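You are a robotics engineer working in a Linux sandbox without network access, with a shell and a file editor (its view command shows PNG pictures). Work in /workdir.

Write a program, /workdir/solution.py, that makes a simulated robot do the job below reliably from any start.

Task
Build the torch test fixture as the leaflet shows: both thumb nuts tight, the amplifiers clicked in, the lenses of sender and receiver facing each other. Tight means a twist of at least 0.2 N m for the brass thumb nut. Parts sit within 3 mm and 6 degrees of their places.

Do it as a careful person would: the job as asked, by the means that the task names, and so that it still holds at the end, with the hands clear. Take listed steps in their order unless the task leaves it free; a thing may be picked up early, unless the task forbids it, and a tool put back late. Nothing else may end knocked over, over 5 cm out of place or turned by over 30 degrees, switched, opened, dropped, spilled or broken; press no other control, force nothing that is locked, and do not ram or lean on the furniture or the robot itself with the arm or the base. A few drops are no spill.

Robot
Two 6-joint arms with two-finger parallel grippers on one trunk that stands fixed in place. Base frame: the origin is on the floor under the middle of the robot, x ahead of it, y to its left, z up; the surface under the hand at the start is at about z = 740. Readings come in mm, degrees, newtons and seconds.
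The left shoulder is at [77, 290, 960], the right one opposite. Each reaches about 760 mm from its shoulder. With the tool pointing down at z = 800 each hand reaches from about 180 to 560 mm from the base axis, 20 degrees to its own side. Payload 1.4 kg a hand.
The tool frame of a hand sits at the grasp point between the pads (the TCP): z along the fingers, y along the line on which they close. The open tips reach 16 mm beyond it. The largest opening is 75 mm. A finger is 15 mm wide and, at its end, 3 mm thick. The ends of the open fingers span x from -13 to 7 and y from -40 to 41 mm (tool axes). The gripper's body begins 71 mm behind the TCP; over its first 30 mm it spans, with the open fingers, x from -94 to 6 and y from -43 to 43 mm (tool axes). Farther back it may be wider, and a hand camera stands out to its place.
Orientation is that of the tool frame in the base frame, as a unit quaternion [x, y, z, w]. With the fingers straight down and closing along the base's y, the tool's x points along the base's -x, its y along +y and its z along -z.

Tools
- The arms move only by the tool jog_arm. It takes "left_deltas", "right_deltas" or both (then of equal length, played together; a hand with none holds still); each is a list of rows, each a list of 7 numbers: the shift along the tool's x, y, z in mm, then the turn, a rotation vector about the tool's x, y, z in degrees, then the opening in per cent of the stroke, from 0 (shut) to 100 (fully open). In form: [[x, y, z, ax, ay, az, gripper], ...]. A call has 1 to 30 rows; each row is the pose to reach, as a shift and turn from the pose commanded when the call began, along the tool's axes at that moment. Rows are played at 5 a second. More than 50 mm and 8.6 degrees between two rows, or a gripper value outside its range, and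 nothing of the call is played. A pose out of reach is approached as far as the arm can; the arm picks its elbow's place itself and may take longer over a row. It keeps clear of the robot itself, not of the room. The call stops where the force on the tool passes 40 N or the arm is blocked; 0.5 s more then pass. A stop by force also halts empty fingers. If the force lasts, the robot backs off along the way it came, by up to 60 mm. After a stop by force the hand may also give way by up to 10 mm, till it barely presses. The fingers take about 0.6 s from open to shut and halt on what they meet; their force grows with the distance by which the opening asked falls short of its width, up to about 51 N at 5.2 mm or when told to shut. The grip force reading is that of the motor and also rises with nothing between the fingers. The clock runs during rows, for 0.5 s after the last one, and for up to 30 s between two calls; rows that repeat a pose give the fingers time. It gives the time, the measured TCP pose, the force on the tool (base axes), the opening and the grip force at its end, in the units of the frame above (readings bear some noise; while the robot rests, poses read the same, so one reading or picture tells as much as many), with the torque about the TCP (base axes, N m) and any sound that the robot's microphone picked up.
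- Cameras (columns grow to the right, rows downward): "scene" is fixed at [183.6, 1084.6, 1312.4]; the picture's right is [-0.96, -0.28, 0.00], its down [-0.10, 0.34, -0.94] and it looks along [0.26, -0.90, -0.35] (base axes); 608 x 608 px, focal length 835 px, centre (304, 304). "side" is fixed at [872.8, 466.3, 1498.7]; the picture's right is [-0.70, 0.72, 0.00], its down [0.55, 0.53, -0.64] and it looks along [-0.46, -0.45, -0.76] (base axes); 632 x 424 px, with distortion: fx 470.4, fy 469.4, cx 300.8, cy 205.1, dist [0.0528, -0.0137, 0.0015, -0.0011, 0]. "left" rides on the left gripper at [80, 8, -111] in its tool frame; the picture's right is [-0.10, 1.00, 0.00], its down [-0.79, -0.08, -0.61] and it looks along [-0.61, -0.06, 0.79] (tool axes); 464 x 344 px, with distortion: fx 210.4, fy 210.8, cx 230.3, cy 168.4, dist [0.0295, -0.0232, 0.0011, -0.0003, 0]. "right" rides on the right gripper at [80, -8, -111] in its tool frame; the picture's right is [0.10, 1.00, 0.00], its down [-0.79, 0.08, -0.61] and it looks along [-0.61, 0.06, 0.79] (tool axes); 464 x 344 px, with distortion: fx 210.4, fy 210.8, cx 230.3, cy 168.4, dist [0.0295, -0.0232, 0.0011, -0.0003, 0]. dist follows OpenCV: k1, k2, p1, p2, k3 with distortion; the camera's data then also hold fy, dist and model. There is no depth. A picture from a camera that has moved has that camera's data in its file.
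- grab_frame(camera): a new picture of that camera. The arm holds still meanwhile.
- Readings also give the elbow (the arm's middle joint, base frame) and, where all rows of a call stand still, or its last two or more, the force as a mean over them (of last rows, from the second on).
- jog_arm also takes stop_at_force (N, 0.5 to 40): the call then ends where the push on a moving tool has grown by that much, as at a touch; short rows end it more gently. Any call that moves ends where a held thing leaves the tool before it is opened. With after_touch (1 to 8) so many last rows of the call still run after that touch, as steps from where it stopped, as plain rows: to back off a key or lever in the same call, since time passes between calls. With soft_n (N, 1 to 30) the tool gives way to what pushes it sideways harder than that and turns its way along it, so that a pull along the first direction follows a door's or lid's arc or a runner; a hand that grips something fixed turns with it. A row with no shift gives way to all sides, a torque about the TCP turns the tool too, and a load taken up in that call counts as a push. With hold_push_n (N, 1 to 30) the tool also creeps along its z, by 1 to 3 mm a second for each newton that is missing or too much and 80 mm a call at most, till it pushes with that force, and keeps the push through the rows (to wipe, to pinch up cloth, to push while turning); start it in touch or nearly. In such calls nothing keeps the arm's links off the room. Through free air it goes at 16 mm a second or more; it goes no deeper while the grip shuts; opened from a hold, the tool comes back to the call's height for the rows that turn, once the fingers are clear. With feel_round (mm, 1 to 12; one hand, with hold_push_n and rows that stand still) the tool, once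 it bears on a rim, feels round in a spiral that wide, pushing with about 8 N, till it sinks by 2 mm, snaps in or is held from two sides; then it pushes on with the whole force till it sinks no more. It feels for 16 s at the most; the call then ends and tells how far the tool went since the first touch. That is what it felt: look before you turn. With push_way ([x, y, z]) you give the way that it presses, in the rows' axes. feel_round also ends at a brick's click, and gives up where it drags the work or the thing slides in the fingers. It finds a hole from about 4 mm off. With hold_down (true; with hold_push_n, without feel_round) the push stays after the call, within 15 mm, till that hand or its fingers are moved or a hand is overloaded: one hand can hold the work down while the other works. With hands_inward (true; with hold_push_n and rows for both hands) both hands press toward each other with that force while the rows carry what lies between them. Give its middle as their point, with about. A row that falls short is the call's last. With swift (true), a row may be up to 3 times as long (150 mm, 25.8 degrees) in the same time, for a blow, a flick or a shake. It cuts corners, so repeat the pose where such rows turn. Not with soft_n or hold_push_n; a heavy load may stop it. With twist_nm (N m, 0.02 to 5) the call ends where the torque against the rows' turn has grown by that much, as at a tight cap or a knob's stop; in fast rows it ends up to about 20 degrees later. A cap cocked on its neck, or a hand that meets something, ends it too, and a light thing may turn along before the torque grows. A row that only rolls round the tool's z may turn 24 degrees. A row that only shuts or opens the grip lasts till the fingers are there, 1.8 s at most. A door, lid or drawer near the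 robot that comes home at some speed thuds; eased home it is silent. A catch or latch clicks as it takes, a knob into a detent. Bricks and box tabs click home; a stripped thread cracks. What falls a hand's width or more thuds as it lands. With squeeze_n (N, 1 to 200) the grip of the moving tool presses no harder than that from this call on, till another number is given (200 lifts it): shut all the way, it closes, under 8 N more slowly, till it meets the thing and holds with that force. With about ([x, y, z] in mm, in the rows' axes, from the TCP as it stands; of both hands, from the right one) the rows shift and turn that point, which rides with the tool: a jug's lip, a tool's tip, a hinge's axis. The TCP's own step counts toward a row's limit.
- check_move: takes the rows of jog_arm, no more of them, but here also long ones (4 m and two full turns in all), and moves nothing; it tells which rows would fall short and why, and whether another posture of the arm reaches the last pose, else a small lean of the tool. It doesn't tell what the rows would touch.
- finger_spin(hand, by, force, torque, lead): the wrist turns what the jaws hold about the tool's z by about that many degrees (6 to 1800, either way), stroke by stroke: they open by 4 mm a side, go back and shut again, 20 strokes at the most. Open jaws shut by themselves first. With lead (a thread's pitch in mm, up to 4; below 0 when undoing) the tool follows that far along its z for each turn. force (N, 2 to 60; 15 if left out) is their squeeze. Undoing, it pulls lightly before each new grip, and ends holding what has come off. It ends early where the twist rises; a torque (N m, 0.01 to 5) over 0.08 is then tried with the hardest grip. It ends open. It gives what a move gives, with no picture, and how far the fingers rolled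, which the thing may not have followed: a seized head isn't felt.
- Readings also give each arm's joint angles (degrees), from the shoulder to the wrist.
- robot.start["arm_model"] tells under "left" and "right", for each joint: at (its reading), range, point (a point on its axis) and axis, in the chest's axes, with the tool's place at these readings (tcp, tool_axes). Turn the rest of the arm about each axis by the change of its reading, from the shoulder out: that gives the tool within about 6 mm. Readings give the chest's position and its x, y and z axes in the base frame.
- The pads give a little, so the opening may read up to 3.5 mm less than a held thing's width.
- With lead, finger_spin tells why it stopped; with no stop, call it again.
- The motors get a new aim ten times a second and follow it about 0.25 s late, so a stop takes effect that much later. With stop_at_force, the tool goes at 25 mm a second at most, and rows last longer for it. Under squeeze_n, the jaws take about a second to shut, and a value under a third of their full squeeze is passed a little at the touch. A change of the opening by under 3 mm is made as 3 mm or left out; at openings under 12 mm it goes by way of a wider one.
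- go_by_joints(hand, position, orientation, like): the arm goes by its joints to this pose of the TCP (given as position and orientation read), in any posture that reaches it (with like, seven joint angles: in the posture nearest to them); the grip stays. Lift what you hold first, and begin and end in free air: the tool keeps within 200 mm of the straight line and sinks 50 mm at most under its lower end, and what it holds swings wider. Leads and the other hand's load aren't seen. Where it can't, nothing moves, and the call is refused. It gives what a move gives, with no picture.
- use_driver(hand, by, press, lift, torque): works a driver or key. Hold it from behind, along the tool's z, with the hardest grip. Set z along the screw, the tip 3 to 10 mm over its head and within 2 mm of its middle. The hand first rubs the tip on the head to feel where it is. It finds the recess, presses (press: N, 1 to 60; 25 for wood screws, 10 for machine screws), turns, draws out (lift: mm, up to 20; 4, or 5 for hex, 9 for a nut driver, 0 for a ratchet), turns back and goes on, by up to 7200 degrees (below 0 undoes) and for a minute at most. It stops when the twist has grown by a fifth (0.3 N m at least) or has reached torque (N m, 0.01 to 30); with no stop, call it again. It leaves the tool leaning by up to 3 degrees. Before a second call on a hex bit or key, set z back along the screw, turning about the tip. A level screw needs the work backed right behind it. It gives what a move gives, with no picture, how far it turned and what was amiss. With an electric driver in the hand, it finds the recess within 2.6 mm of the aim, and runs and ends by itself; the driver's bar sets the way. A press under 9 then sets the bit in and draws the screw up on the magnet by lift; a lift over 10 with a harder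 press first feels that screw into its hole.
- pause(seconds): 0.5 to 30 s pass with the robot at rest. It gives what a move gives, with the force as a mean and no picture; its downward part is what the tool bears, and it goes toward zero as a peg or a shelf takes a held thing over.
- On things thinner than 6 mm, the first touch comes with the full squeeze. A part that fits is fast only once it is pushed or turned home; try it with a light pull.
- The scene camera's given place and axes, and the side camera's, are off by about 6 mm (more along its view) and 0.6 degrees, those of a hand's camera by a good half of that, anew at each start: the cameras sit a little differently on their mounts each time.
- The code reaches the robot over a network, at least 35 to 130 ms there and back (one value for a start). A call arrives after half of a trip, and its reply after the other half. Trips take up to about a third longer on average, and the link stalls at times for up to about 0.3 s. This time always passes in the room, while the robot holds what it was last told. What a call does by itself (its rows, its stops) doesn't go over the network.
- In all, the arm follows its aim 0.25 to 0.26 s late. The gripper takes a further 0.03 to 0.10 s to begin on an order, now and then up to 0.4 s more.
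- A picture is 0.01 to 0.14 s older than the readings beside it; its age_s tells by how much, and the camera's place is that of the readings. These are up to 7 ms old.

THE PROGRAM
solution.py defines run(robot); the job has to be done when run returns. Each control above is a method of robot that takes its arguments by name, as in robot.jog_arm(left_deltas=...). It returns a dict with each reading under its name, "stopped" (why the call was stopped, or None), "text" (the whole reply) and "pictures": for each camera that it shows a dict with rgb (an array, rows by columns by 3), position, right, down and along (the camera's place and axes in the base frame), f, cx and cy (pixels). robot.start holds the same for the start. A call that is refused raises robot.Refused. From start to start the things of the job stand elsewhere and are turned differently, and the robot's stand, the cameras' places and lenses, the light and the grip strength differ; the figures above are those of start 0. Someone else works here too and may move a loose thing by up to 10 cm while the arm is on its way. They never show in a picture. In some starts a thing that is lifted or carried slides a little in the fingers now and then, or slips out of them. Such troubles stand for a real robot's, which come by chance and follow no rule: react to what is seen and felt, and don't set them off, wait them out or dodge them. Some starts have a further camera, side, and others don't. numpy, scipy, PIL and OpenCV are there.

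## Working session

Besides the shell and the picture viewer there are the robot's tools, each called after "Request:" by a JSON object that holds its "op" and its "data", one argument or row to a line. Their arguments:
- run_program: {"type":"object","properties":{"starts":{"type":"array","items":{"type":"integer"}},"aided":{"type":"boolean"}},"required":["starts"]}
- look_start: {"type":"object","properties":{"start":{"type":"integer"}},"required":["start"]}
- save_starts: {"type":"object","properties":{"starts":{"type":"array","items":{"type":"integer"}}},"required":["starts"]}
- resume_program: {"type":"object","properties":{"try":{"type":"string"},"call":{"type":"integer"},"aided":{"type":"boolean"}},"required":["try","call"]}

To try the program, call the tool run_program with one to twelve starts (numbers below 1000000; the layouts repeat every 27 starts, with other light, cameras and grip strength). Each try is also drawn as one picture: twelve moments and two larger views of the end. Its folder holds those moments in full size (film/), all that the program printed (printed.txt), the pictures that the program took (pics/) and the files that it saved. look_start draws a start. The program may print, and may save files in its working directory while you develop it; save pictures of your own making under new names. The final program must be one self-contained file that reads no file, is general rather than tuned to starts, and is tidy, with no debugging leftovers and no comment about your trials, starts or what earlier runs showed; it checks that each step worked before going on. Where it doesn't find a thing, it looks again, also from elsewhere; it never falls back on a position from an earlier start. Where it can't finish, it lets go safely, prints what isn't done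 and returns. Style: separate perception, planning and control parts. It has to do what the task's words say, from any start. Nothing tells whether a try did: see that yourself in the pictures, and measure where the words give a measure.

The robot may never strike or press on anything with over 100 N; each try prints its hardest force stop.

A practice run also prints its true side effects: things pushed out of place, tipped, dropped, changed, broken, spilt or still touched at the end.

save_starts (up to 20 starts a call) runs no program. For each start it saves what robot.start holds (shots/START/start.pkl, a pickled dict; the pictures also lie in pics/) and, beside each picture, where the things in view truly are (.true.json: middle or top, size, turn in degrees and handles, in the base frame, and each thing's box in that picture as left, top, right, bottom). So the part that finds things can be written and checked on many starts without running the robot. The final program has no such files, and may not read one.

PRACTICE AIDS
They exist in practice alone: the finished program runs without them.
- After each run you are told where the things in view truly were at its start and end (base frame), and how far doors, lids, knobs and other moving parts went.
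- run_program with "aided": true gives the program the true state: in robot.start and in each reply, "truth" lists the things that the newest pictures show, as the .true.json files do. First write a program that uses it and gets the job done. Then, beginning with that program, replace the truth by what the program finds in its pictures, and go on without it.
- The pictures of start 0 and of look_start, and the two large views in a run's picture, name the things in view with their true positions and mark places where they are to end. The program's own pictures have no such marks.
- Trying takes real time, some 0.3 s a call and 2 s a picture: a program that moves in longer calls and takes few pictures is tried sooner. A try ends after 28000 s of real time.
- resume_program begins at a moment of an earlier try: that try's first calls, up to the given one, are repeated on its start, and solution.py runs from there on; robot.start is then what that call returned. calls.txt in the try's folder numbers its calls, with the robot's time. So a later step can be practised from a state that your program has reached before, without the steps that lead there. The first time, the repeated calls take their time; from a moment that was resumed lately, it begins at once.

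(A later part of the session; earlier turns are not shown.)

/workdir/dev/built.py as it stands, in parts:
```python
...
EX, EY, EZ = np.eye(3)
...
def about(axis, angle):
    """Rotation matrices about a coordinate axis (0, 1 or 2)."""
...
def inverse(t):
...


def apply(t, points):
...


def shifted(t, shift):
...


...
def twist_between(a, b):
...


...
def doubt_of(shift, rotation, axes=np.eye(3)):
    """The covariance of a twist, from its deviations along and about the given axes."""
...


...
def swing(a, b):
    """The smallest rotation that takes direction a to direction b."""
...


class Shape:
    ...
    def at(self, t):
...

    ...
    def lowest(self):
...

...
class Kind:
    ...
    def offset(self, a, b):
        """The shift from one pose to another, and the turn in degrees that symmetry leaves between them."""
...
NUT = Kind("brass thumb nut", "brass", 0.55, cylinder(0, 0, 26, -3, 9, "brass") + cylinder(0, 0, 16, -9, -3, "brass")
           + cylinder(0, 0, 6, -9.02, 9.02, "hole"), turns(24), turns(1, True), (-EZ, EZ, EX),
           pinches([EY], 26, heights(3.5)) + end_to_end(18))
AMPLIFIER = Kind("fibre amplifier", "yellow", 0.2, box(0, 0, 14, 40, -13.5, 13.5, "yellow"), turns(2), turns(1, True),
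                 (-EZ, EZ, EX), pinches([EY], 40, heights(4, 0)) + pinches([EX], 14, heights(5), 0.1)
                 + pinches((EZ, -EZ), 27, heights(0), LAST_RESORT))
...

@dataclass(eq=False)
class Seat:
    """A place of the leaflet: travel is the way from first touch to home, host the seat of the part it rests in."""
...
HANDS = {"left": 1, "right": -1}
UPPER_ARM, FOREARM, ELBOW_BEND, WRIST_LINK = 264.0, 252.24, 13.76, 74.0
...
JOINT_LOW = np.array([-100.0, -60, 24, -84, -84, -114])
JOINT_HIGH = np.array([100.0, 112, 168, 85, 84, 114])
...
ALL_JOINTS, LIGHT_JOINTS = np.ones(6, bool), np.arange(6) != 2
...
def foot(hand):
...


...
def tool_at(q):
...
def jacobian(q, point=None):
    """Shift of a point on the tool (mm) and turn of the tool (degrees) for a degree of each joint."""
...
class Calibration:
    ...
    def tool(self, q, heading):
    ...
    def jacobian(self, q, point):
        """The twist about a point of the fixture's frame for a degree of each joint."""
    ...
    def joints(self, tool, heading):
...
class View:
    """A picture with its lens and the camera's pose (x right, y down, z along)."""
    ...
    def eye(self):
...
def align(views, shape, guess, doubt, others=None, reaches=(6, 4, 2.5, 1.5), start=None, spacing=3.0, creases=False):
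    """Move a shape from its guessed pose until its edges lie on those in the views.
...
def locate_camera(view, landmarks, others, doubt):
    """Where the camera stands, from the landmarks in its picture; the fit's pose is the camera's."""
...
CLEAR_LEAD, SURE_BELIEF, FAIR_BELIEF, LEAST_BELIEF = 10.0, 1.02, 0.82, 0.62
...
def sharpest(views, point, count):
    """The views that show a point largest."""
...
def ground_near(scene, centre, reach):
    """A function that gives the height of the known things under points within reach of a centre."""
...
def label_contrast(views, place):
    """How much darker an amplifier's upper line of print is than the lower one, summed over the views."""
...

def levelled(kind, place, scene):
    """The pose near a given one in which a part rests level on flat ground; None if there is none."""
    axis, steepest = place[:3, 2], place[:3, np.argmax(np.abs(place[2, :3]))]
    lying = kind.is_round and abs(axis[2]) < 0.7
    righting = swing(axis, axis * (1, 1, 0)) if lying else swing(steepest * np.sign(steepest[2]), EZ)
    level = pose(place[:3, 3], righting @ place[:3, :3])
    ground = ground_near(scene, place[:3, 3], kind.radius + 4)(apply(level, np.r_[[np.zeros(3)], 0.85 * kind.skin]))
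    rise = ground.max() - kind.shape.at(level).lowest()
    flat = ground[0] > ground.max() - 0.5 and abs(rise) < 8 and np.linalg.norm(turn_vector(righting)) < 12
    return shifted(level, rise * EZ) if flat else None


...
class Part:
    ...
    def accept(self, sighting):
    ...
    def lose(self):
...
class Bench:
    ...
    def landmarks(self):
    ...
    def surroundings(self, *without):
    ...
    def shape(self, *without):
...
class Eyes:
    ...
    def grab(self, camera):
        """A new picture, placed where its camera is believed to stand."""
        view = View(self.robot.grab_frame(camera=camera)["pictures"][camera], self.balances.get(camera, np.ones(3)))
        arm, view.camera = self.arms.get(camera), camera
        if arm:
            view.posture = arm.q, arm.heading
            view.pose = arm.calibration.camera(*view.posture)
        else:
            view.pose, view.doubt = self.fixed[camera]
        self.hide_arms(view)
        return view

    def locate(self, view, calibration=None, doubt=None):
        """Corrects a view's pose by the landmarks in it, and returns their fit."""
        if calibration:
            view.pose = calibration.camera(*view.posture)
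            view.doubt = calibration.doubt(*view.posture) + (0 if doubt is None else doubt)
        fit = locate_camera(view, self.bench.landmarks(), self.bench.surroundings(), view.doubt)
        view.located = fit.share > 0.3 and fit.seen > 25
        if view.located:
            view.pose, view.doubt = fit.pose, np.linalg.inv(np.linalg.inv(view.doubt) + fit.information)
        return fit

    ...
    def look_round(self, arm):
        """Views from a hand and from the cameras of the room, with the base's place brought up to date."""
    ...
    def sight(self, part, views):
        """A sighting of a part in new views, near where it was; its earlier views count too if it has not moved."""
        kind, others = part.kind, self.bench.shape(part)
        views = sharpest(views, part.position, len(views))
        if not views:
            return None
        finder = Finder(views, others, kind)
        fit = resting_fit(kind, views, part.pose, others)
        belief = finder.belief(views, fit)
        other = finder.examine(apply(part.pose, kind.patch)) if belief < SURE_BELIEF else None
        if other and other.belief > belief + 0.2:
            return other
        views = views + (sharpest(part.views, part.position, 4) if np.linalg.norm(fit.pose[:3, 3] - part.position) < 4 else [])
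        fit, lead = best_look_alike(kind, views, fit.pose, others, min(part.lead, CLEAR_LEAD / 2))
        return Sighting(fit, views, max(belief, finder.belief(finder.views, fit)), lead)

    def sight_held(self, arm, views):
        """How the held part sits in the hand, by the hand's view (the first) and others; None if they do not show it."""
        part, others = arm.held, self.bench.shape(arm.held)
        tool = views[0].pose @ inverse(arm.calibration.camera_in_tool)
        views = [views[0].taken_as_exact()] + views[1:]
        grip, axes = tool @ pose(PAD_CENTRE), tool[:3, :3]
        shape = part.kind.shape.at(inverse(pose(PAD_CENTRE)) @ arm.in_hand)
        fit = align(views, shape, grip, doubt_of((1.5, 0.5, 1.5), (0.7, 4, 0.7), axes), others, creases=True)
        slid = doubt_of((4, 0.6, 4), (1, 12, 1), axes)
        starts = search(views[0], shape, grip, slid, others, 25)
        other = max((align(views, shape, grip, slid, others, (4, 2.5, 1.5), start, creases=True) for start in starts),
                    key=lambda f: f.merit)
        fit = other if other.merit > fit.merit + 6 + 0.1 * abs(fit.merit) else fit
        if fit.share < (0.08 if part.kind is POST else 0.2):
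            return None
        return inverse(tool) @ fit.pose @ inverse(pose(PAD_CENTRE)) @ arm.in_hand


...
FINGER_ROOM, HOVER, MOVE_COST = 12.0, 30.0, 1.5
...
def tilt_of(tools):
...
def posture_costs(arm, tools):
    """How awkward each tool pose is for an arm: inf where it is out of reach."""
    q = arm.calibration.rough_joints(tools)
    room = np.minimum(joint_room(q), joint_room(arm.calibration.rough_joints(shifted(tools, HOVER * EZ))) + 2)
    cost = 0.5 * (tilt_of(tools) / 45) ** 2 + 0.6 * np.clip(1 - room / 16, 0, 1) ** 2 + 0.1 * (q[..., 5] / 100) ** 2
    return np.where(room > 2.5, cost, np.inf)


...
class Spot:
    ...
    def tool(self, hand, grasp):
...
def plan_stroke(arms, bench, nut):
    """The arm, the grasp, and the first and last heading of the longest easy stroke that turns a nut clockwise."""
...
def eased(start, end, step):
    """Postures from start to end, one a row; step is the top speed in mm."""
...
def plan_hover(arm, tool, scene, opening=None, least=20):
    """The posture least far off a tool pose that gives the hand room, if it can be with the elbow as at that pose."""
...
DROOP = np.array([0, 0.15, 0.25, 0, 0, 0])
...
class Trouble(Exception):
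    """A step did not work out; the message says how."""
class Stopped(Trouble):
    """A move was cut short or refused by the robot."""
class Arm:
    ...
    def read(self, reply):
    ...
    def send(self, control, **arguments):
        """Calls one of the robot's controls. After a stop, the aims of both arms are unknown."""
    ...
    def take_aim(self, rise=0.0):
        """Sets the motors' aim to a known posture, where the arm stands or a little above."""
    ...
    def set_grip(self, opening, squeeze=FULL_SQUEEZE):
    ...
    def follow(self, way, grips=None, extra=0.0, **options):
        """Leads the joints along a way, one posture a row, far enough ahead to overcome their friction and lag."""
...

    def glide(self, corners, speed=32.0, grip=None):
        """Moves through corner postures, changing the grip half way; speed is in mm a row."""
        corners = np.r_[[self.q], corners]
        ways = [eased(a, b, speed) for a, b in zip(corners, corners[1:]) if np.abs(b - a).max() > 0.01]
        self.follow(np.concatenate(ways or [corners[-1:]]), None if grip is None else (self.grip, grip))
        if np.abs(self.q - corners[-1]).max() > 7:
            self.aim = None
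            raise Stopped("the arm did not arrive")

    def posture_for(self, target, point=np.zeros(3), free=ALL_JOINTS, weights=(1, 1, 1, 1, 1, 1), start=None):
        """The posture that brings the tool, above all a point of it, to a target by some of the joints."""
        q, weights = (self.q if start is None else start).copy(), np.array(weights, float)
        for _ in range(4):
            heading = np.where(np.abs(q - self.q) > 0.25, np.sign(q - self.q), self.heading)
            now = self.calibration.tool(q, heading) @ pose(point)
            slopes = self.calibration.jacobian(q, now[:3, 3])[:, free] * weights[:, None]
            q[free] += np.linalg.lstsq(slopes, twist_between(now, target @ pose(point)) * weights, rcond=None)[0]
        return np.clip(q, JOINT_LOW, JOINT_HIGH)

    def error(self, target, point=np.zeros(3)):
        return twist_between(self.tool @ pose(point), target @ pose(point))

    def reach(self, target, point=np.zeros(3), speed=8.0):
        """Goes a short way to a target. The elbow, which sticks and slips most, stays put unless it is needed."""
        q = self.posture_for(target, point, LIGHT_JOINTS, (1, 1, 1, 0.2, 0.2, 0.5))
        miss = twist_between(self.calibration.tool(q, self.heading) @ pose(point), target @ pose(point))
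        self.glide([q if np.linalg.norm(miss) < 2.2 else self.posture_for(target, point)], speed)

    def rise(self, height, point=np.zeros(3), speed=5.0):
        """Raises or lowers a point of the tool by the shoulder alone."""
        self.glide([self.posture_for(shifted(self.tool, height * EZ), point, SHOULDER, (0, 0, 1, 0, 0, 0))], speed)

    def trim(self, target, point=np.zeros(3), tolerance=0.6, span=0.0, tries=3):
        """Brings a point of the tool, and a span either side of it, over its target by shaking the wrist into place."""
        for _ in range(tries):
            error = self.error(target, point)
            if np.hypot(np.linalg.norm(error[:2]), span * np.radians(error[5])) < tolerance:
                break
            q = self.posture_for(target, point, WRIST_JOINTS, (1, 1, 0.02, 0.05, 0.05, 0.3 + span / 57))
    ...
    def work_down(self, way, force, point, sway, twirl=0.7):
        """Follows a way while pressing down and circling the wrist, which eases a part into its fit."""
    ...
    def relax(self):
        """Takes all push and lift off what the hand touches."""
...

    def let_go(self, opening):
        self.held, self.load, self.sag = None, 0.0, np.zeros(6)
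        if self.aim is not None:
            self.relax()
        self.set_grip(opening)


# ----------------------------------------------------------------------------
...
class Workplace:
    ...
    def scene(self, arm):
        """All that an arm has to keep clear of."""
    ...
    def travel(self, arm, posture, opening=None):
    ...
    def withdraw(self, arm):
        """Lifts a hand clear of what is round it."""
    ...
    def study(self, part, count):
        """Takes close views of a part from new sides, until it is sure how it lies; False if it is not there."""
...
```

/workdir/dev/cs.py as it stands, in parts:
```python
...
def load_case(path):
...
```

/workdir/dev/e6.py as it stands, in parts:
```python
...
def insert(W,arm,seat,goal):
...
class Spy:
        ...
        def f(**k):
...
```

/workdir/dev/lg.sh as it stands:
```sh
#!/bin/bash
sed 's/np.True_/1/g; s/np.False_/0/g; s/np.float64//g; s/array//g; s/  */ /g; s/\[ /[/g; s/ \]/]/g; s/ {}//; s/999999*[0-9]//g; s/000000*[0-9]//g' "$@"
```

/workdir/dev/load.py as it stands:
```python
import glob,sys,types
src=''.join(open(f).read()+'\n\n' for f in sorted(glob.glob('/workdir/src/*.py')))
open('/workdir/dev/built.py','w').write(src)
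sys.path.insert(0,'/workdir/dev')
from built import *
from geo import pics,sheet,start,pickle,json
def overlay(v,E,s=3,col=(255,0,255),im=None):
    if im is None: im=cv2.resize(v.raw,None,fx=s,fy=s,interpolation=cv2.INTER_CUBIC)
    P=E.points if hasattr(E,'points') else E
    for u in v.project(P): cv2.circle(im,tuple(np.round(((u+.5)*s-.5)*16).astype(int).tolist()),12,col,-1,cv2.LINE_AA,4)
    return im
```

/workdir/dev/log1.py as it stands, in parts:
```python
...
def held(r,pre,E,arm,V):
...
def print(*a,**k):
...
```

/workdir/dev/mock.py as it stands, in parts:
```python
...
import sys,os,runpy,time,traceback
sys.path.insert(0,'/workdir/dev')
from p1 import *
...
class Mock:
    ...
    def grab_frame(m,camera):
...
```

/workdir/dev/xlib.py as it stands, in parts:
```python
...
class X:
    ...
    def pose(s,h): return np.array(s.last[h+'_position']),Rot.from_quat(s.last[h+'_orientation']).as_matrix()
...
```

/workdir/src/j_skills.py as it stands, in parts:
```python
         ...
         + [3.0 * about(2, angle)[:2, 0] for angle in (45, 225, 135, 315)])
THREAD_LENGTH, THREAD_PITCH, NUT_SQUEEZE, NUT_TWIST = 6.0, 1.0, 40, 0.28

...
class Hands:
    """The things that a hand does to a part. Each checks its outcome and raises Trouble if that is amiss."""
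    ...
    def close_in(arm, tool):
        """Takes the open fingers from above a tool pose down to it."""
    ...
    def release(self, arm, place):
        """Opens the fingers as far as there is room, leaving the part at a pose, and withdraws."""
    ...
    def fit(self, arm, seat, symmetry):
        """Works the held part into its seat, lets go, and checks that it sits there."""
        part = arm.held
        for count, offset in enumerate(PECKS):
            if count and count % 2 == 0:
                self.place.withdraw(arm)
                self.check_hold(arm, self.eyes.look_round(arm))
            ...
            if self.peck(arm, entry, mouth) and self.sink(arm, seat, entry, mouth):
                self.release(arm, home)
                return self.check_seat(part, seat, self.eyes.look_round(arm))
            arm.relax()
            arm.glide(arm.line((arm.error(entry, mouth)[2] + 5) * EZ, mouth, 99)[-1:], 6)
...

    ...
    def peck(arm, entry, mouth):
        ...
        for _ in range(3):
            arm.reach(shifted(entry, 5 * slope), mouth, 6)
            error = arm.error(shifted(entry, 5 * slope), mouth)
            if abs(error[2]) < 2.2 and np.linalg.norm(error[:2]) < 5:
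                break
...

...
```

View /workdir/v/a.png

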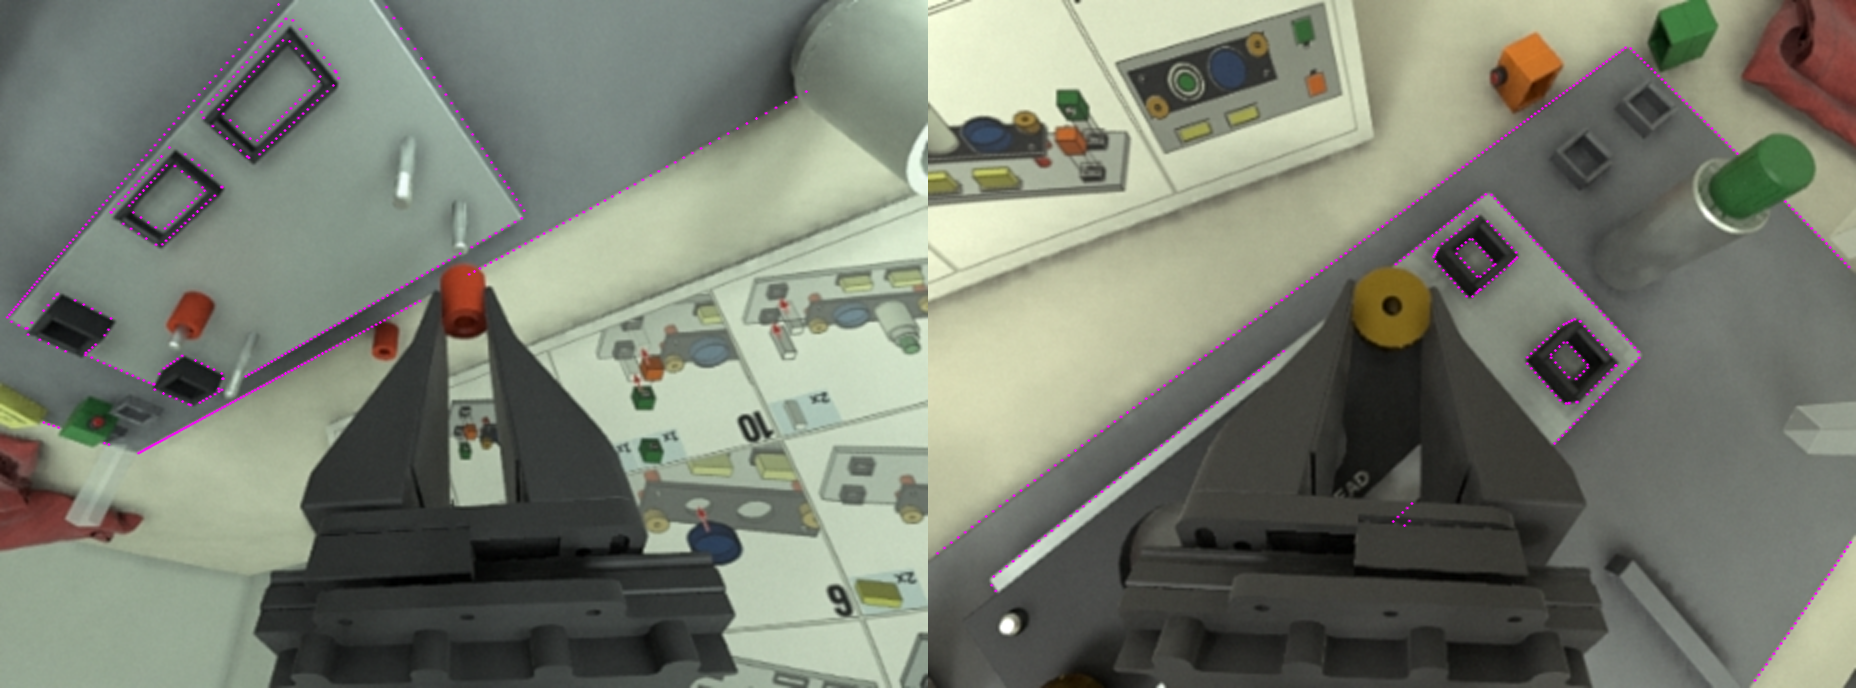

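```bash
cd /workdir && export OMP_NUM_THREADS=1 && cat > dev/ev_loc.py <<'E'
from cs import *
import multiprocessing as mp
def work(f):
    c=load_case(f); v=c['views'][0]; B=c['bench']
    if v.camera not in HANDS or 'survey' in f: return None
    m=inverse(shifted(tool_at(v.posture[0]),foot(v.camera)))@v.given
    p0=v.pose; a=locate_camera(v,B.landmarks(),B.surroundings(),doubt_of(.3,.05)); b=locate_camera(v,B.landmarks(),B.surroundings(),doubt_of(3,.8))
    far=pose((0,0,130))
    return f.split('/')[-2][-3:]+f.split('case')[-1][:-4],v.camera,m,a.share,b.share,a.expected,twist_between(p0@far,b.pose@far)[:3]
if __name__=='__main__':
    F=sorted(f for r in sys.argv[1].split(',') for f in glob.glob(f'/workdir/runs/{r}*/case_*.pkl'))
    R=[r for r in mp.Pool(2).map(work,F) if r]
    print('share pct',np.percentile([r[3] for r in R],[0,5,25,50,75,100])*100)
    for n,cam,m,a,b,e,d in R:
        ref=np.median([r[2] for r in R if r[1]==cam and r[0][:3]==n[:3]],0); t=twist_between(ref,m)
        if np.linalg.norm(t[:3])>.6 or np.linalg.norm(d)>1.0 or a<.45: print(n,'creep',t,f'{a:.2f} {b:.2f}',e,d)
E
python3 dev/ev_loc.py 018; python3 -c "
import json;print(json.load(open('/workdir/runs/018_start3/pics/006_scene.json')).keys())"; grep -n "grab_frame" dev/xlib.py dev/e6.py | head
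```

```text
share pct [48.2 72.6 79.4 83.7 86.7 91.5]
rt0_002_sight_buff creep [ 0.5  0.3 -0.8 -0.   0.3  0.1] 0.82 0.83 281 [ 0.1 -0.1  0.3]
rt0_004_held_buff creep [-0.6  0.1 -1.2 -0.  -0.1  0. ] 0.90 0.90 467 [0.  0.1 0. ]
rt0_010_sight_buff creep [ 0.6 -0.3 -0.9  0.   0.3 -0. ] 0.90 0.91 80 [0.1 0.  0.1]
rt0_019_sight_buff creep [-0.1 -0.7 -0.1 -0.   0.1  0.1] 0.77 0.80 287 [0.2 0.3 0.1]
rt0_023_sight_plat creep [-0.1 -1.   0.1  0.3  0.1  0.1] 0.85 0.85 282 [-0.1  0.  -0.2]
rt0_024_held_plat creep [ 0.2 -1.   0.3  0.1  0.2 -0. ] 0.84 0.85 287 [-0.  -0.  -0.1]
rt0_025_held_plat creep [ 0.2 -0.8  0.1  0.1  0.2  0. ] 0.89 0.90 194 [ 0.4 -0.1 -0.1]
rt0_026_sight_plat creep [ 0.2 -0.7  0.1 -0.   0.2 -0.1] 0.92 0.91 250 [ 0.2 -0.2 -0.2]
rt0_027_sight_nut creep [ 0.4 -0.1 -0.6 -0.   0.2  0. ] 0.78 0.80 209 [ 0.2 -0.1  0.1]
rt0_030_sight_nut creep [-0.6 -0.   0.5 -0.  -0.3  0. ] 0.88 0.89 340 [-0.1 -0.2 -0.3]
rt0_031_sight_nut creep [ 0.6 -0.5 -0.2  0.  -0.2  0. ] 0.91 0.91 155 [-0.  -0.2  0.3]
rt0_032_sight_nut creep [ 0.2 -0.8  0.3  0.1 -0.2 -0. ] 0.91 0.92 147 [-0.1 -0.   0.2]
rt0_034_sight_nut creep [ 0.3 -1.8 -1.   0.3  0.2 -0.2] 0.74 0.75 149 [-0.9  0.2  0.2]
rt0_036_held_nut creep [-1.8  0.2  1.1 -0.1 -0.1 -0.2] 0.86 0.87 376 [ 0.3 -0.2 -0.6]
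rt0_039_sight_nut creep [ 0.4  0.1 -0.6 -0.   0.2  0. ] 0.76 0.72 197 [-0.5 -0.4  0.6]
rt0_046_sight_nut creep [ 1.2 -0.   0.8 -0.1  0.3  0. ] 0.87 0.87 339 [ 0.2  0.  -0. ]
rt0_048_sight_nut creep [-0.4 -0.8  0.7  0.3 -0.2 -0.1] 0.82 0.81 353 [ 0.1  0.2 -0.3]
rt0_050_sight_ampl creep [ 0.8  1.  -0.8 -0.1  0.3  0.3] 0.67 0.69 87 [-0.6 -0.3 -0.2]
rt0_051_sight_ampl creep [ 0.4  0.4 -0.6 -0.1  0.2  0.2] 0.66 0.66 90 [ 0.7 -0.2 -0.9]
rt0_059_sight_ampl creep [-0.4  0.6  0.  -0.1 -0.   0. ] 0.84 0.85 255 [0.3 0.2 0.4]
rt0_061_held_ampl creep [ 0.6 -0.3 -0.5 -0.1  0.2 -0. ] 0.83 0.85 264 [-0.   0.2  0.4]
rt0_065_held_ampl creep [-0.4  0.   0.4  0.1 -0.3 -0. ] 0.85 0.85 254 [-0.   0.1  0.1]
rt0_069_held_ampl creep [-0.6  0.  -1.6 -0.1 -0.   0. ] 0.85 0.85 392 [0.1 0.  0.1]
rt0_082_held_ampl creep [ 0.6 -0.1 -0.4 -0.1  0.1  0. ] 0.85 0.85 420 [0.1 0.  0. ]
rt3_006_sight_buff creep [-1.2  0.2  0.   0.1  0.1  0. ] 0.73 0.73 405 [-0.2  0.1 -0.1]
rt3_007_sight_buff creep [-1.2  0.2  0.   0.1  0.1  0. ] 0.73 0.73 405 [-0.2  0.1 -0.1]
rt3_009_held_buff creep [ 0.  -0.6  0.4 -0.1 -0.   0. ] 0.90 0.90 510 [-0.  -0.1 -0.1]
rt3_011_sight_buff creep [-0.4  0.2  1.5  0.1  0.  -0. ] 0.84 0.84 363 [-0.1 -0.   0. ]
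rt3_015_held_buff creep [ 1.4  0.   0.2 -0.   0.6 -0. ] 0.48 0.90 420 [-2.1  2.6  2.5]
rt3_018_sight_buff creep [ 0.6 -0.1 -0.6 -0.   0.2 -0. ] 0.76 0.76 200 [ 0.1 -0.  -0. ]
rt3_021_held_buff creep [ 0.2 -0.9  0.1  0.1 -0.1  0. ] 0.86 0.86 229 [ 0.   0.1 -0.2]
rt3_022_sight_buff creep [-0.6 -0.1  5.7 -0.4 -0.2 -0. ] 0.55 0.82 247 [-1.   1.1 -3.3]
dict_keys(['position', 'right', 'down', 'along', 'f', 'cx', 'cy', 'age_s'])
dev/xlib.py:34:    def pic(s,c): return s.call('grab_frame',camera=c)
```

```bash
cd /workdir && sed -n '750,776p' runs/018_start0/calls.txt | tr '\n' ';'; echo; cat runs/018_start0/printed.txt | head -5; grep -n -i -B2 -A12 "amp" dev/e6.py | sed -n 1,60p; ls runs/016*/ | head -30
```

```text
750 1481.4 s grab_frame;751 1484.9 s jog_arm;752 1487.3 s jog_arm;753 1489.7 s jog_arm;754 1492.6 s jog_arm;755 1495.4 s jog_arm;756 1498.2 s jog_arm;757 1501.8 s jog_arm;758 1504.9 s jog_arm;759 1505.7 s jog_arm;760 1507.3 s jog_arm;761 1508.8 s jog_arm;762 1511.6 s jog_arm;763 1514.7 s jog_arm;764 1517.5 s jog_arm;765 1519.1 s jog_arm;766 1522.3 s jog_arm;767 1524.3 s jog_arm;768 1526.2 s jog_arm;769 1528.2 s jog_arm;770 1530.2 s jog_arm;771 1532.2 s jog_arm;772 1534.3 s jog_arm;773 1536.0 s jog_arm;774 1536.9 s go_by_joints;775 1538.6 s jog_arm;776 1543.9 s jog_arm;
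Trying again: the buffer does not sit in its place
Trying again: the arm did not arrive
Trying again: stopped in row 6 (right hand): the arm was blocked; the commanded pose is now the measured one
Trying again: the arm did not arrive
Traceback (most recent call last):
24-        arm.work_down(way,3+k,point,1.8); log('  lower',state(),'left',round(seat.travel+state()[2],2),sounds(arm))
25-        if s[2]-state()[2]<.5: break
26:    if seat.kind is AMPLIFIER:
27-        for F in (6,10,15,20,26,32):
28-            arm.work_down(np.tile(arm.q,(6,1)),F,point,1.); log('  push',F,state(),sounds(arm),arm.reply[arm.hand+'_contact_force'])
29-    arm.relax(); return home
30-def release(W,arm,home=None):
31-    p=arm.held; arm.set_grip(min(arm.opening+FINGER_ROOM+1.5,75)); arm.held=None
32-    if home is not None: p.pose=home
33-    lift(arm,HOVER); V=[W.eyes.look(c) for c in (arm.hand,'scene')]
34-    f=refit(W,p,V,doubt_of(2,2)); log(' released',twist_between(p.pose,f.pose),round(f.share,2),'truth',TRUTH(W,p,f.pose)); p.pose=f.pose
35-def TRUTH(W,p,X):
36-    T=[t for t in W.robot.last_truth if t['name']==p.kind.name]
37-    if not T: return None
38-    t=min(T,key=lambda t:np.linalg.norm(np.array(t['centre'])-W.F-X[:3,3])); return np.array(t['centre'])-W.F,t['yaw'],t['tilt']
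--
83-        if p.t['tilt']>5:
84-            near=sorted([v for v in V if v.shows(v.project(p.position))],key=lambda v:np.linalg.norm(v.eye-p.position))[:5]
85:            H=[pose(p.position,about(2,p.t['yaw']-90*(p.kind is AMPLIFIER)+a)@about(1,sg*p.t['tilt'])) for a in (0,90) for sg in (1,-1)]
86-            f=max([align(near,p.kind.shape,h,doubt_of(1.5,6),W.bench.shape(p)) for h in H],key=lambda f:f.share); p.pose=f.pose; log('tilted',p.kind.name,p.t['tilt'],round(f.share,2))
87-    for seat in leaflet_steps():
88-        goal=seat.pose
89-        if seat.host in done: goal=shifted(goal,(apply(done[seat.host].pose,apply(inverse(done[seat.host].home),np.array(seat.centre)))-seat.centre)*(1,1,0))
90-        for attempt in range(4):
91-          try:
92-            C=[(plan_pick(W.arms,W.bench,p,goal)[0],i) for i,p in enumerate(W.bench.parts) if p.kind is seat.kind and not p.seat]
93-            if not C or not np.isfinite(min(C)[0]): log('NO PLAN',seat.name); break
94-            p=W.bench.parts[min(C)[1]]; arm,moves=pick(W,p,goal)
95-            if len(moves)>1:
96-                tool=place_tool(W,arm,moves[0][2].pose); qf=arm.posture_for(tool,start=arm.calibration.rough_joints(tool))
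97-                W.travel(arm,arm.posture_for(shifted(tool,15*EZ),free=LIGHT_JOINTS,weights=(1,1,1,.1,.1,.1),start=qf)); arm.glide([arm.posture_for(shifted(tool,-2*EZ),free=LIGHT_JOINTS,weights=(1,1,1,.2,.2,.2))],5); log(' staged',arm.error(tool)); release(W,arm,tool@arm.in_hand); continue
runs/016_start11/:
calls.txt
film
film.png
log.txt
pics
printed.txt
solution.py

runs/016_start3/:
calls.txt
film
film.png
log.txt
pics
printed.txt
solution.py
```

```bash
cd /workdir && grep -h -B9 -A8 "push 6" runs/016_start*/log.txt | dev/lg.sh | cut -c1-170 | head -70
```

```text
 at grasp [0.29 -0.51 -0.82 0.93 0.67 -0.56]
 closed 39.1 40 52.0 [0.19 0.14 0.21 -0.02 -0.18 0.01]
 in hand [-1.16 -0.08 0.28 -0.02 -1.36 0.01] 0.64 True sd [0.46 1.04 2.3]
 place tilt 52.55384474075009
 in hand [0.73 -0.02 -1.6 0.02 3.97 -0.05] 0.56 True sd [1.17 0.36 0.69]
 try 0 pred [0.09 0.59] down [0.65 0.28 0.05] worked [-0.26 -0.48 -4.68] rot [0.11 0.17 -0.24] {'truth': [{'name': 'buffer', 'centre': [458.0, 26.0, 772.0], 'size': [16.0
 lower [-1.06 -0.34 -5.27] left 0.73 {'truth': [{'name': 'buffer', 'centre': [458.0, 26.0, 772.0], 'size': [16.0, 16.0, 20.0], 'yaw': -63.0, 'tilt': 0, 'foot_top_z': [762
 lower [-1.18 0. -5.91] left 0.09 {'truth': [{'name': 'buffer', 'centre': [458.0, 26.0, 772.0], 'size': [16.0, 16.0, 20.0], 'yaw': -63.0, 'tilt': 0, 'foot_top_z': [762.0,
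 lower [-1.31 0.01 -6.32] left -0.32 {'truth': [{'name': 'buffer', 'centre': [458.0, 26.0, 772.0], 'size': [16.0, 16.0, 20.0], 'yaw': -63.0, 'tilt': 0, 'foot_top_z': [762
 push 6 [-1.41 0.52 -6.5] {'truth': [{'name': 'buffer', 'centre': [458.0, 26.0, 772.0], 'size': [16.0, 16.0, 20.0], 'yaw': -63.0, 'tilt': 0, 'foot_top_z': [762.0, 782.0]}
 push 10 [-2.6 0.32 -8.25] {'truth': [{'name': 'buffer', 'centre': [458.0, 26.0, 772.0], 'size': [16.0, 16.0, 20.0], 'yaw': -63.0, 'tilt': 0, 'foot_top_z': [762.0, 782.0]
 push 15 [-3.36 -1.1 -10.8] {'heard': 'snap', 'truth': [{'name': 'buffer', 'centre': [458.0, 26.0, 772.0], 'size': [16.0, 16.0, 20.0], 'yaw': -63.0, 'tilt': 0, 'foot_top_
 push 20 [-5.42 -2.13 -13.72] {'truth': [{'name': 'buffer', 'centre': [458.0, 26.0, 772.0], 'size': [16.0, 16.0, 20.0], 'yaw': -63.0, 'tilt': 0, 'foot_top_z': [762.0, 782
STOPPED stopped in row 8 (right hand): the arm was blocked; the commanded pose is now the measured one
plan fibre amplifier [-43.09 16.23 774.87] 2.02 left 1 tilt 0.652814728475591
 hover fit [1.47 -0.76 -0.03 0. -0.01 -0.65] 0.79 True
 at grasp [1.95 1.64 -2.37 -1.57 2.35 0.91]
 at grasp [4.27 0.25 0.17 -2.58 2.55 0.64]
```

```bash
cd /workdir && export OMP_NUM_THREADS=1 && cat > dev/ed.py <<'E'
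def sub(f,a,b):
    f='/workdir/'+(f if '/' in f else 'src/'+f+'.py'); s=open(f).read(); assert s.count(a)==1,(f,s.count(a),a[:80]); open(f,'w').write(s.replace(a,b))
def between(f,a,z,b):
    """replace from the start of a up to (not including) z"""
    f='/workdir/'+(f if '/' in f else 'src/'+f+'.py'); s=open(f).read(); assert s.count(a)==1,(f,s.count(a),a[:80]); i=s.index(a); j=len(s) if z is None else s.index(z,i+1); open(f,'w').write(s[:i]+b+s[j:])
E
python3 - <<'E'
import sys; sys.path.insert(0,'/workdir/dev')
from ed import *
# control
between('h_control','    def glide(','    def error(','''    def glide(self, corners, speed=32.0, grip=None):
        """Moves through corner postures, changing the grip half way; speed is in mm a row."""
        corners = np.r_[[self.q], corners]
        ways = [eased(a, b, speed) for a, b in zip(corners, corners[1:]) if np.abs(b - a).max() > 0.01]
        self.follow(np.concatenate(ways or [corners[-1:]]), None if grip is None else (self.grip, grip))
        if np.abs(self.q - corners[-1]).max() > 3.5:
            self.settle()
        if np.abs(self.q - corners[-1]).max() > 3.5:
            self.take_aim()
            self.follow(eased(self.q, corners[-1], 6))
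        if np.abs(self.q - corners[-1]).max() > 5:
            self.aim = None
            raise Stopped("the arm did not arrive")

    def settle(self):
        """Waits until the joints have stopped creeping."""
        for _ in range(4):
            q = self.q
            self.send("pause", seconds=0.5)
            if np.abs(self.q - q).max() < 0.15:
                break

    def posture_for(self, target, point=np.zeros(3), free=ALL_JOINTS, weights=(1, 1, 1, 1, 1, 1), start=None):
        """The posture that brings the tool, above all a point of it, nearest to a target by some of the joints."""
        q, weights = np.clip(self.q if start is None else start, JOINT_LOW, JOINT_HIGH), np.array(weights, float)
        for _ in range(8):
            heading = np.where(np.abs(q - self.q) > 0.25, np.sign(q - self.q), self.heading)
            now = self.calibration.tool(q, heading) @ pose(point)
            slopes = self.calibration.jacobian(q, now[:3, 3]) * weights[:, None] * free
            step = np.linalg.solve(slopes.T @ slopes + 1e-4 * np.eye(6),
                                   slopes.T @ (twist_between(now, target @ pose(point)) * weights))
            q = q + step / max(1, np.abs(step).max() / 12)
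            free, q = free & (q >= JOINT_LOW) & (q <= JOINT_HIGH), np.clip(q, JOINT_LOW, JOINT_HIGH)
            if np.abs(step).max() < 0.02:
                break
        return q

''')
between('h_control','    def let_go(',None,'''    def let_go(self, opening):
        self.held, self.load, self.sag = None, 0.0, np.zeros(6)
        if self.aim is None:
            self.set_grip(opening)
        else:
            self.play(np.tile(self.q - DROOP, (4, 1)), np.repeat([self.grip, opening], 2))
''')
# planning
sub('g_plan','''    cost = 0.5 * (tilt_of(tools) / 45) ** 2 + 0.6 * np.clip(1 - room / 16, 0, 1) ** 2 + 0.1 * (q[..., 5] / 100) ** 2
''','''    reach_left = UPPER_ARM * FOREARM / (UPPER_ARM + FOREARM) * (1 - np.cos(np.radians(q[..., 2] - ELBOW_BEND)))
    cost = (0.5 * (tilt_of(tools) / 45) ** 2 + 0.6 * np.clip(1 - room / 16, 0, 1) ** 2 + 0.1 * (q[..., 5] / 100) ** 2
            + 1.3 * np.exp(-reach_left / 13))
''')
# perception
between('e_find','def levelled(','@dataclass\nclass Sighting','''def righted(kind, place):
    """The level pose nearest to a given one."""
    axis, steepest = place[:3, 2], place[:3, np.argmax(np.abs(place[2, :3]))]
    lying = kind.is_round and abs(axis[2]) < 0.7
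    righting = swing(axis, axis * (1, 1, 0)) if lying else swing(steepest * np.sign(steepest[2]), EZ)
    return pose(place[:3, 3], righting @ place[:3, :3])


def levelled(kind, place, scene):
    """The pose near a given one in which a part rests level on flat ground; None if there is none."""
    level = righted(kind, place)
    ground = ground_near(scene, place[:3, 3], kind.radius + 4)(apply(level, np.r_[[np.zeros(3)], 0.85 * kind.skin]))
    rise, lean = ground.max() - kind.shape.at(level).lowest(), np.linalg.norm(twist_between(place, level))
    return shifted(level, rise * EZ) if ground[0] > ground.max() - 0.5 and abs(rise) < 8 and lean < 12 else None


def resting_fit(kind, views, place, others, seated=False):
    """A fit near a pose: level on the ground or in a seat, unless the views clearly show the part leaning."""
    free = align(views, kind.shape, place, doubt_of(2, 5), others, (4, 2.5, 1.5))
    level = righted(kind, place) if seated else levelled(kind, place, others)
    if level is None:
        return free
    doubt = doubt_of((1, 1, 2.5) if seated else (2, 2, 0.1), (0.1, 0.1, 5))
    flat = align(views, kind.shape, level, doubt, others, (4, 2.5, 1.5))
    return flat if flat.merit > free.merit - 0.12 * free.seen - 3 else free


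def best_look_alike(kind, views, place, others, favour=0.0, seated=False):
    """The best fit among a favoured pose and those that are easily mistaken for it, and its lead over the next."""
    rivals = place @ kind.look_alikes
    if len(rivals) > 3:
        rivals = sorted(rivals, key=lambda p: -align(views, kind.shape, p, doubt_of(0.5, 1), others, [1.5]).merit)[:3]
    fits = [resting_fit(kind, views, p, others, seated) for p in [place, *rivals]]
    merits = [fit.merit + (200 * label_contrast(views, fit.pose) if kind is AMPLIFIER else 0) for fit in fits]
    merits[0] += favour
    return fits[np.argmax(merits)], np.diff(np.sort(merits + [-np.inf]))[-1]


''')
sub('f_eyes','''        view = View(self.robot.grab_frame(camera=camera)["pictures"][camera], self.balances.get(camera, np.ones(3)))
        arm, view.camera = self.arms.get(camera), camera
''','''        arm = self.arms.get(camera)
        if arm:
            arm.settle()
        view = View(self.robot.grab_frame(camera=camera)["pictures"][camera], self.balances.get(camera, np.ones(3)))
        view.camera = camera
''')
sub('f_eyes','''        fit = locate_camera(view, self.bench.landmarks(), self.bench.surroundings(), view.doubt)
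        view.located = fit.share > 0.3 and fit.seen > 25
''','''        landmarks, others = self.bench.landmarks(), self.bench.surroundings()
        fit = locate_camera(view, landmarks, others, view.doubt)
        if calibration and fit.share < 0.7 and fit.expected > 40:
            wider = locate_camera(view, landmarks, others, view.doubt + doubt_of(3, 0.8))
            if wider.seen > 1.1 * fit.seen + 5:
                fit, view.doubt = wider, view.doubt + doubt_of(3, 0.8)
        view.located = fit.share > 0.35 and fit.seen > 25
''')
sub('f_eyes','fit = resting_fit(kind, views, part.pose, others)\n','fit = resting_fit(kind, views, part.pose, others, bool(part.seat))\n')
sub('f_eyes','''        views = views + (sharpest(part.views, part.position, 4) if np.linalg.norm(fit.pose[:3, 3] - part.position) < 4 else [])
        fit, lead = best_look_alike(kind, views, fit.pose, others, min(part.lead, CLEAR_LEAD / 2))
''','''        if np.linalg.norm(fit.pose[:3, 3] - part.position) < 3:
            views = views + sharpest(part.views, part.position, 4)
        fit, lead = best_look_alike(kind, views, fit.pose, others, min(part.lead, CLEAR_LEAD / 2), bool(part.seat))
''')
sub('f_eyes','(0.7, 4, 0.7), axes), others, creases=True)','(0.7, 2.5, 0.7), axes), others, creases=True)')
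sub('f_eyes','fit.merit + 6 + 0.1 * abs(fit.merit)','fit.merit + 8 + 0.25 * abs(fit.merit)')
# skills
sub('j_skills','''                self.release(arm, home)
                return self.check_seat(part, seat, self.eyes.look_round(arm))
''','''                self.release(arm, shifted(home, THREAD_LENGTH * (part.kind is NUT) * EZ))
                return self.check_seat(arm, part, seat)
''')
sub('j_skills','''            arm.reach(shifted(entry, 5 * slope), mouth, 6)
            error = arm.error(shifted(entry, 5 * slope), mouth)
''','''            arm.reach(shifted(entry, STAND_OFF * slope), mouth, 6)
            error = arm.error(shifted(entry, STAND_OFF * slope), mouth)
''')
sub('j_skills','THREAD_LENGTH, THREAD_PITCH, NUT_SQUEEZE, NUT_TWIST = 6.0, 1.0, 40, 0.28','''STAND_OFF, SEAT_PLAY = 7.0, 0.7
THREAD_LENGTH, THREAD_PITCH, NUT_TWIST = 6.0, 1.0, 0.28
RUNNING_SQUEEZE, TIGHTENING_SQUEEZE = 22, 40''')
between('j_skills','''        if seat.kind is AMPLIFIER:
            arm.heard''',None,'''        return Hands.click_in(arm, mouth) if seat.kind is AMPLIFIER else True

    @staticmethod
    def click_in(arm, mouth):
        """Lets an amplifier find its feet in its slot, grips it anew and presses until it is heard to click."""
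        arm.relax()
        arm.heard = ""
        arm.set_grip(arm.opening + 8)
        arm.set_grip(0)
        for force in (9, 13, 17, 21, 25):
            arm.work_down(np.tile(arm.q, (6, 1)), force, mouth, 1.0)
            arm.held.fastened = "snap" in arm.heard or "click" in arm.heard
            if arm.held.fastened:
                break
        return arm.held.fastened

    def check_seat(self, arm, part, seat):
        """Gives a part its seat if it is seen there, from a second side if need be."""
        def is_seated():
            shift, angle = part.kind.offset(self.bench.goal(seat), part.pose)
            height = THREAD_LENGTH * (part.kind is NUT and not part.fastened)
            return np.linalg.norm(shift[:2]) < 3.5 and -3.5 < shift[2] < height + 2.8 and angle < 5.5

        part.seat, part.views = seat, []
        views, expected = self.eyes.look_round(arm), part.pose
        sighting = self.eyes.sight(part, views)
        if sighting and sighting.belief > LEAST_BELIEF:
            part.accept(sighting)
        if not (sighting and sighting.belief > LEAST_BELIEF and is_seated()):
            part.pose = expected
            if not self.place.study(part, 3):
                part.lose()
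            if part.lost or not is_seated():
                part.seat, part.fastened = None, False
                raise Trouble(f"the {part.kind.name} does not sit in its place")
        goal = self.bench.goal(seat)[:3, 3]
        play = np.clip(0.6 * (part.position - goal)[:2], -SEAT_PLAY, SEAT_PLAY)
        part.pose = pose(np.r_[goal[:2] + play, expected[2, 3]], expected[:3, :3])

    def tighten(self, nut):
        """Runs a nut down its stud in strokes, until it twice in a row resists with the twist asked for."""
        seat, turned, stalls = nut.seat, 0.0, 0
        while not nut.fastened:
            if turned > 360 * (THREAD_LENGTH / THREAD_PITCH + 4):
                raise Trouble("the thumb nut does not come tight")
            stroke, goal = plan_stroke(self.arms, self.bench, nut), self.bench.goal(seat)
            if stroke is None:
                raise Trouble("no hand can turn the thumb nut")
            arm, grasp, first, last = stroke
            opening = NUT.widths[0] + FINGER_ROOM
            start = pose(nut.position, about(2, first)) @ grasp
            self.place.travel(arm, plan_hover(arm, start, self.place.scene(arm), opening), opening)
            self.eyes.look_round(arm)
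            self.close_in(arm, shifted(start, (self.bench.goal(seat) - goal)[:3, 3]))
            for count in range(int(np.ceil(1200 / (first - last)))):
                if count:
                    self.swing_back(arm, nut, grasp, first)
                angle, stalled = self.stroke(arm, nut, min(last + 180, first - 45) if stalls else last - 0, first)
                turned, stalls = turned + angle, stalled * (1 + stalls * (angle < 25))
                nut.fastened = stalls > 1
                if nut.fastened:
                    break
            self.place.withdraw(arm)
            self.check_seat(arm, nut, seat)

''')
E
sed -n '/def tighten/,$p' src/j_skills.py | head -5
```

```text
    def tighten(self, nut):
        """Runs a nut down its stud in strokes, until it twice in a row resists with the twist asked for."""
        seat, turned, stalls = nut.seat, 0.0, 0
        while not nut.fastened:
            if turned > 360 * (THREAD_LENGTH / THREAD_PITCH + 4):
```

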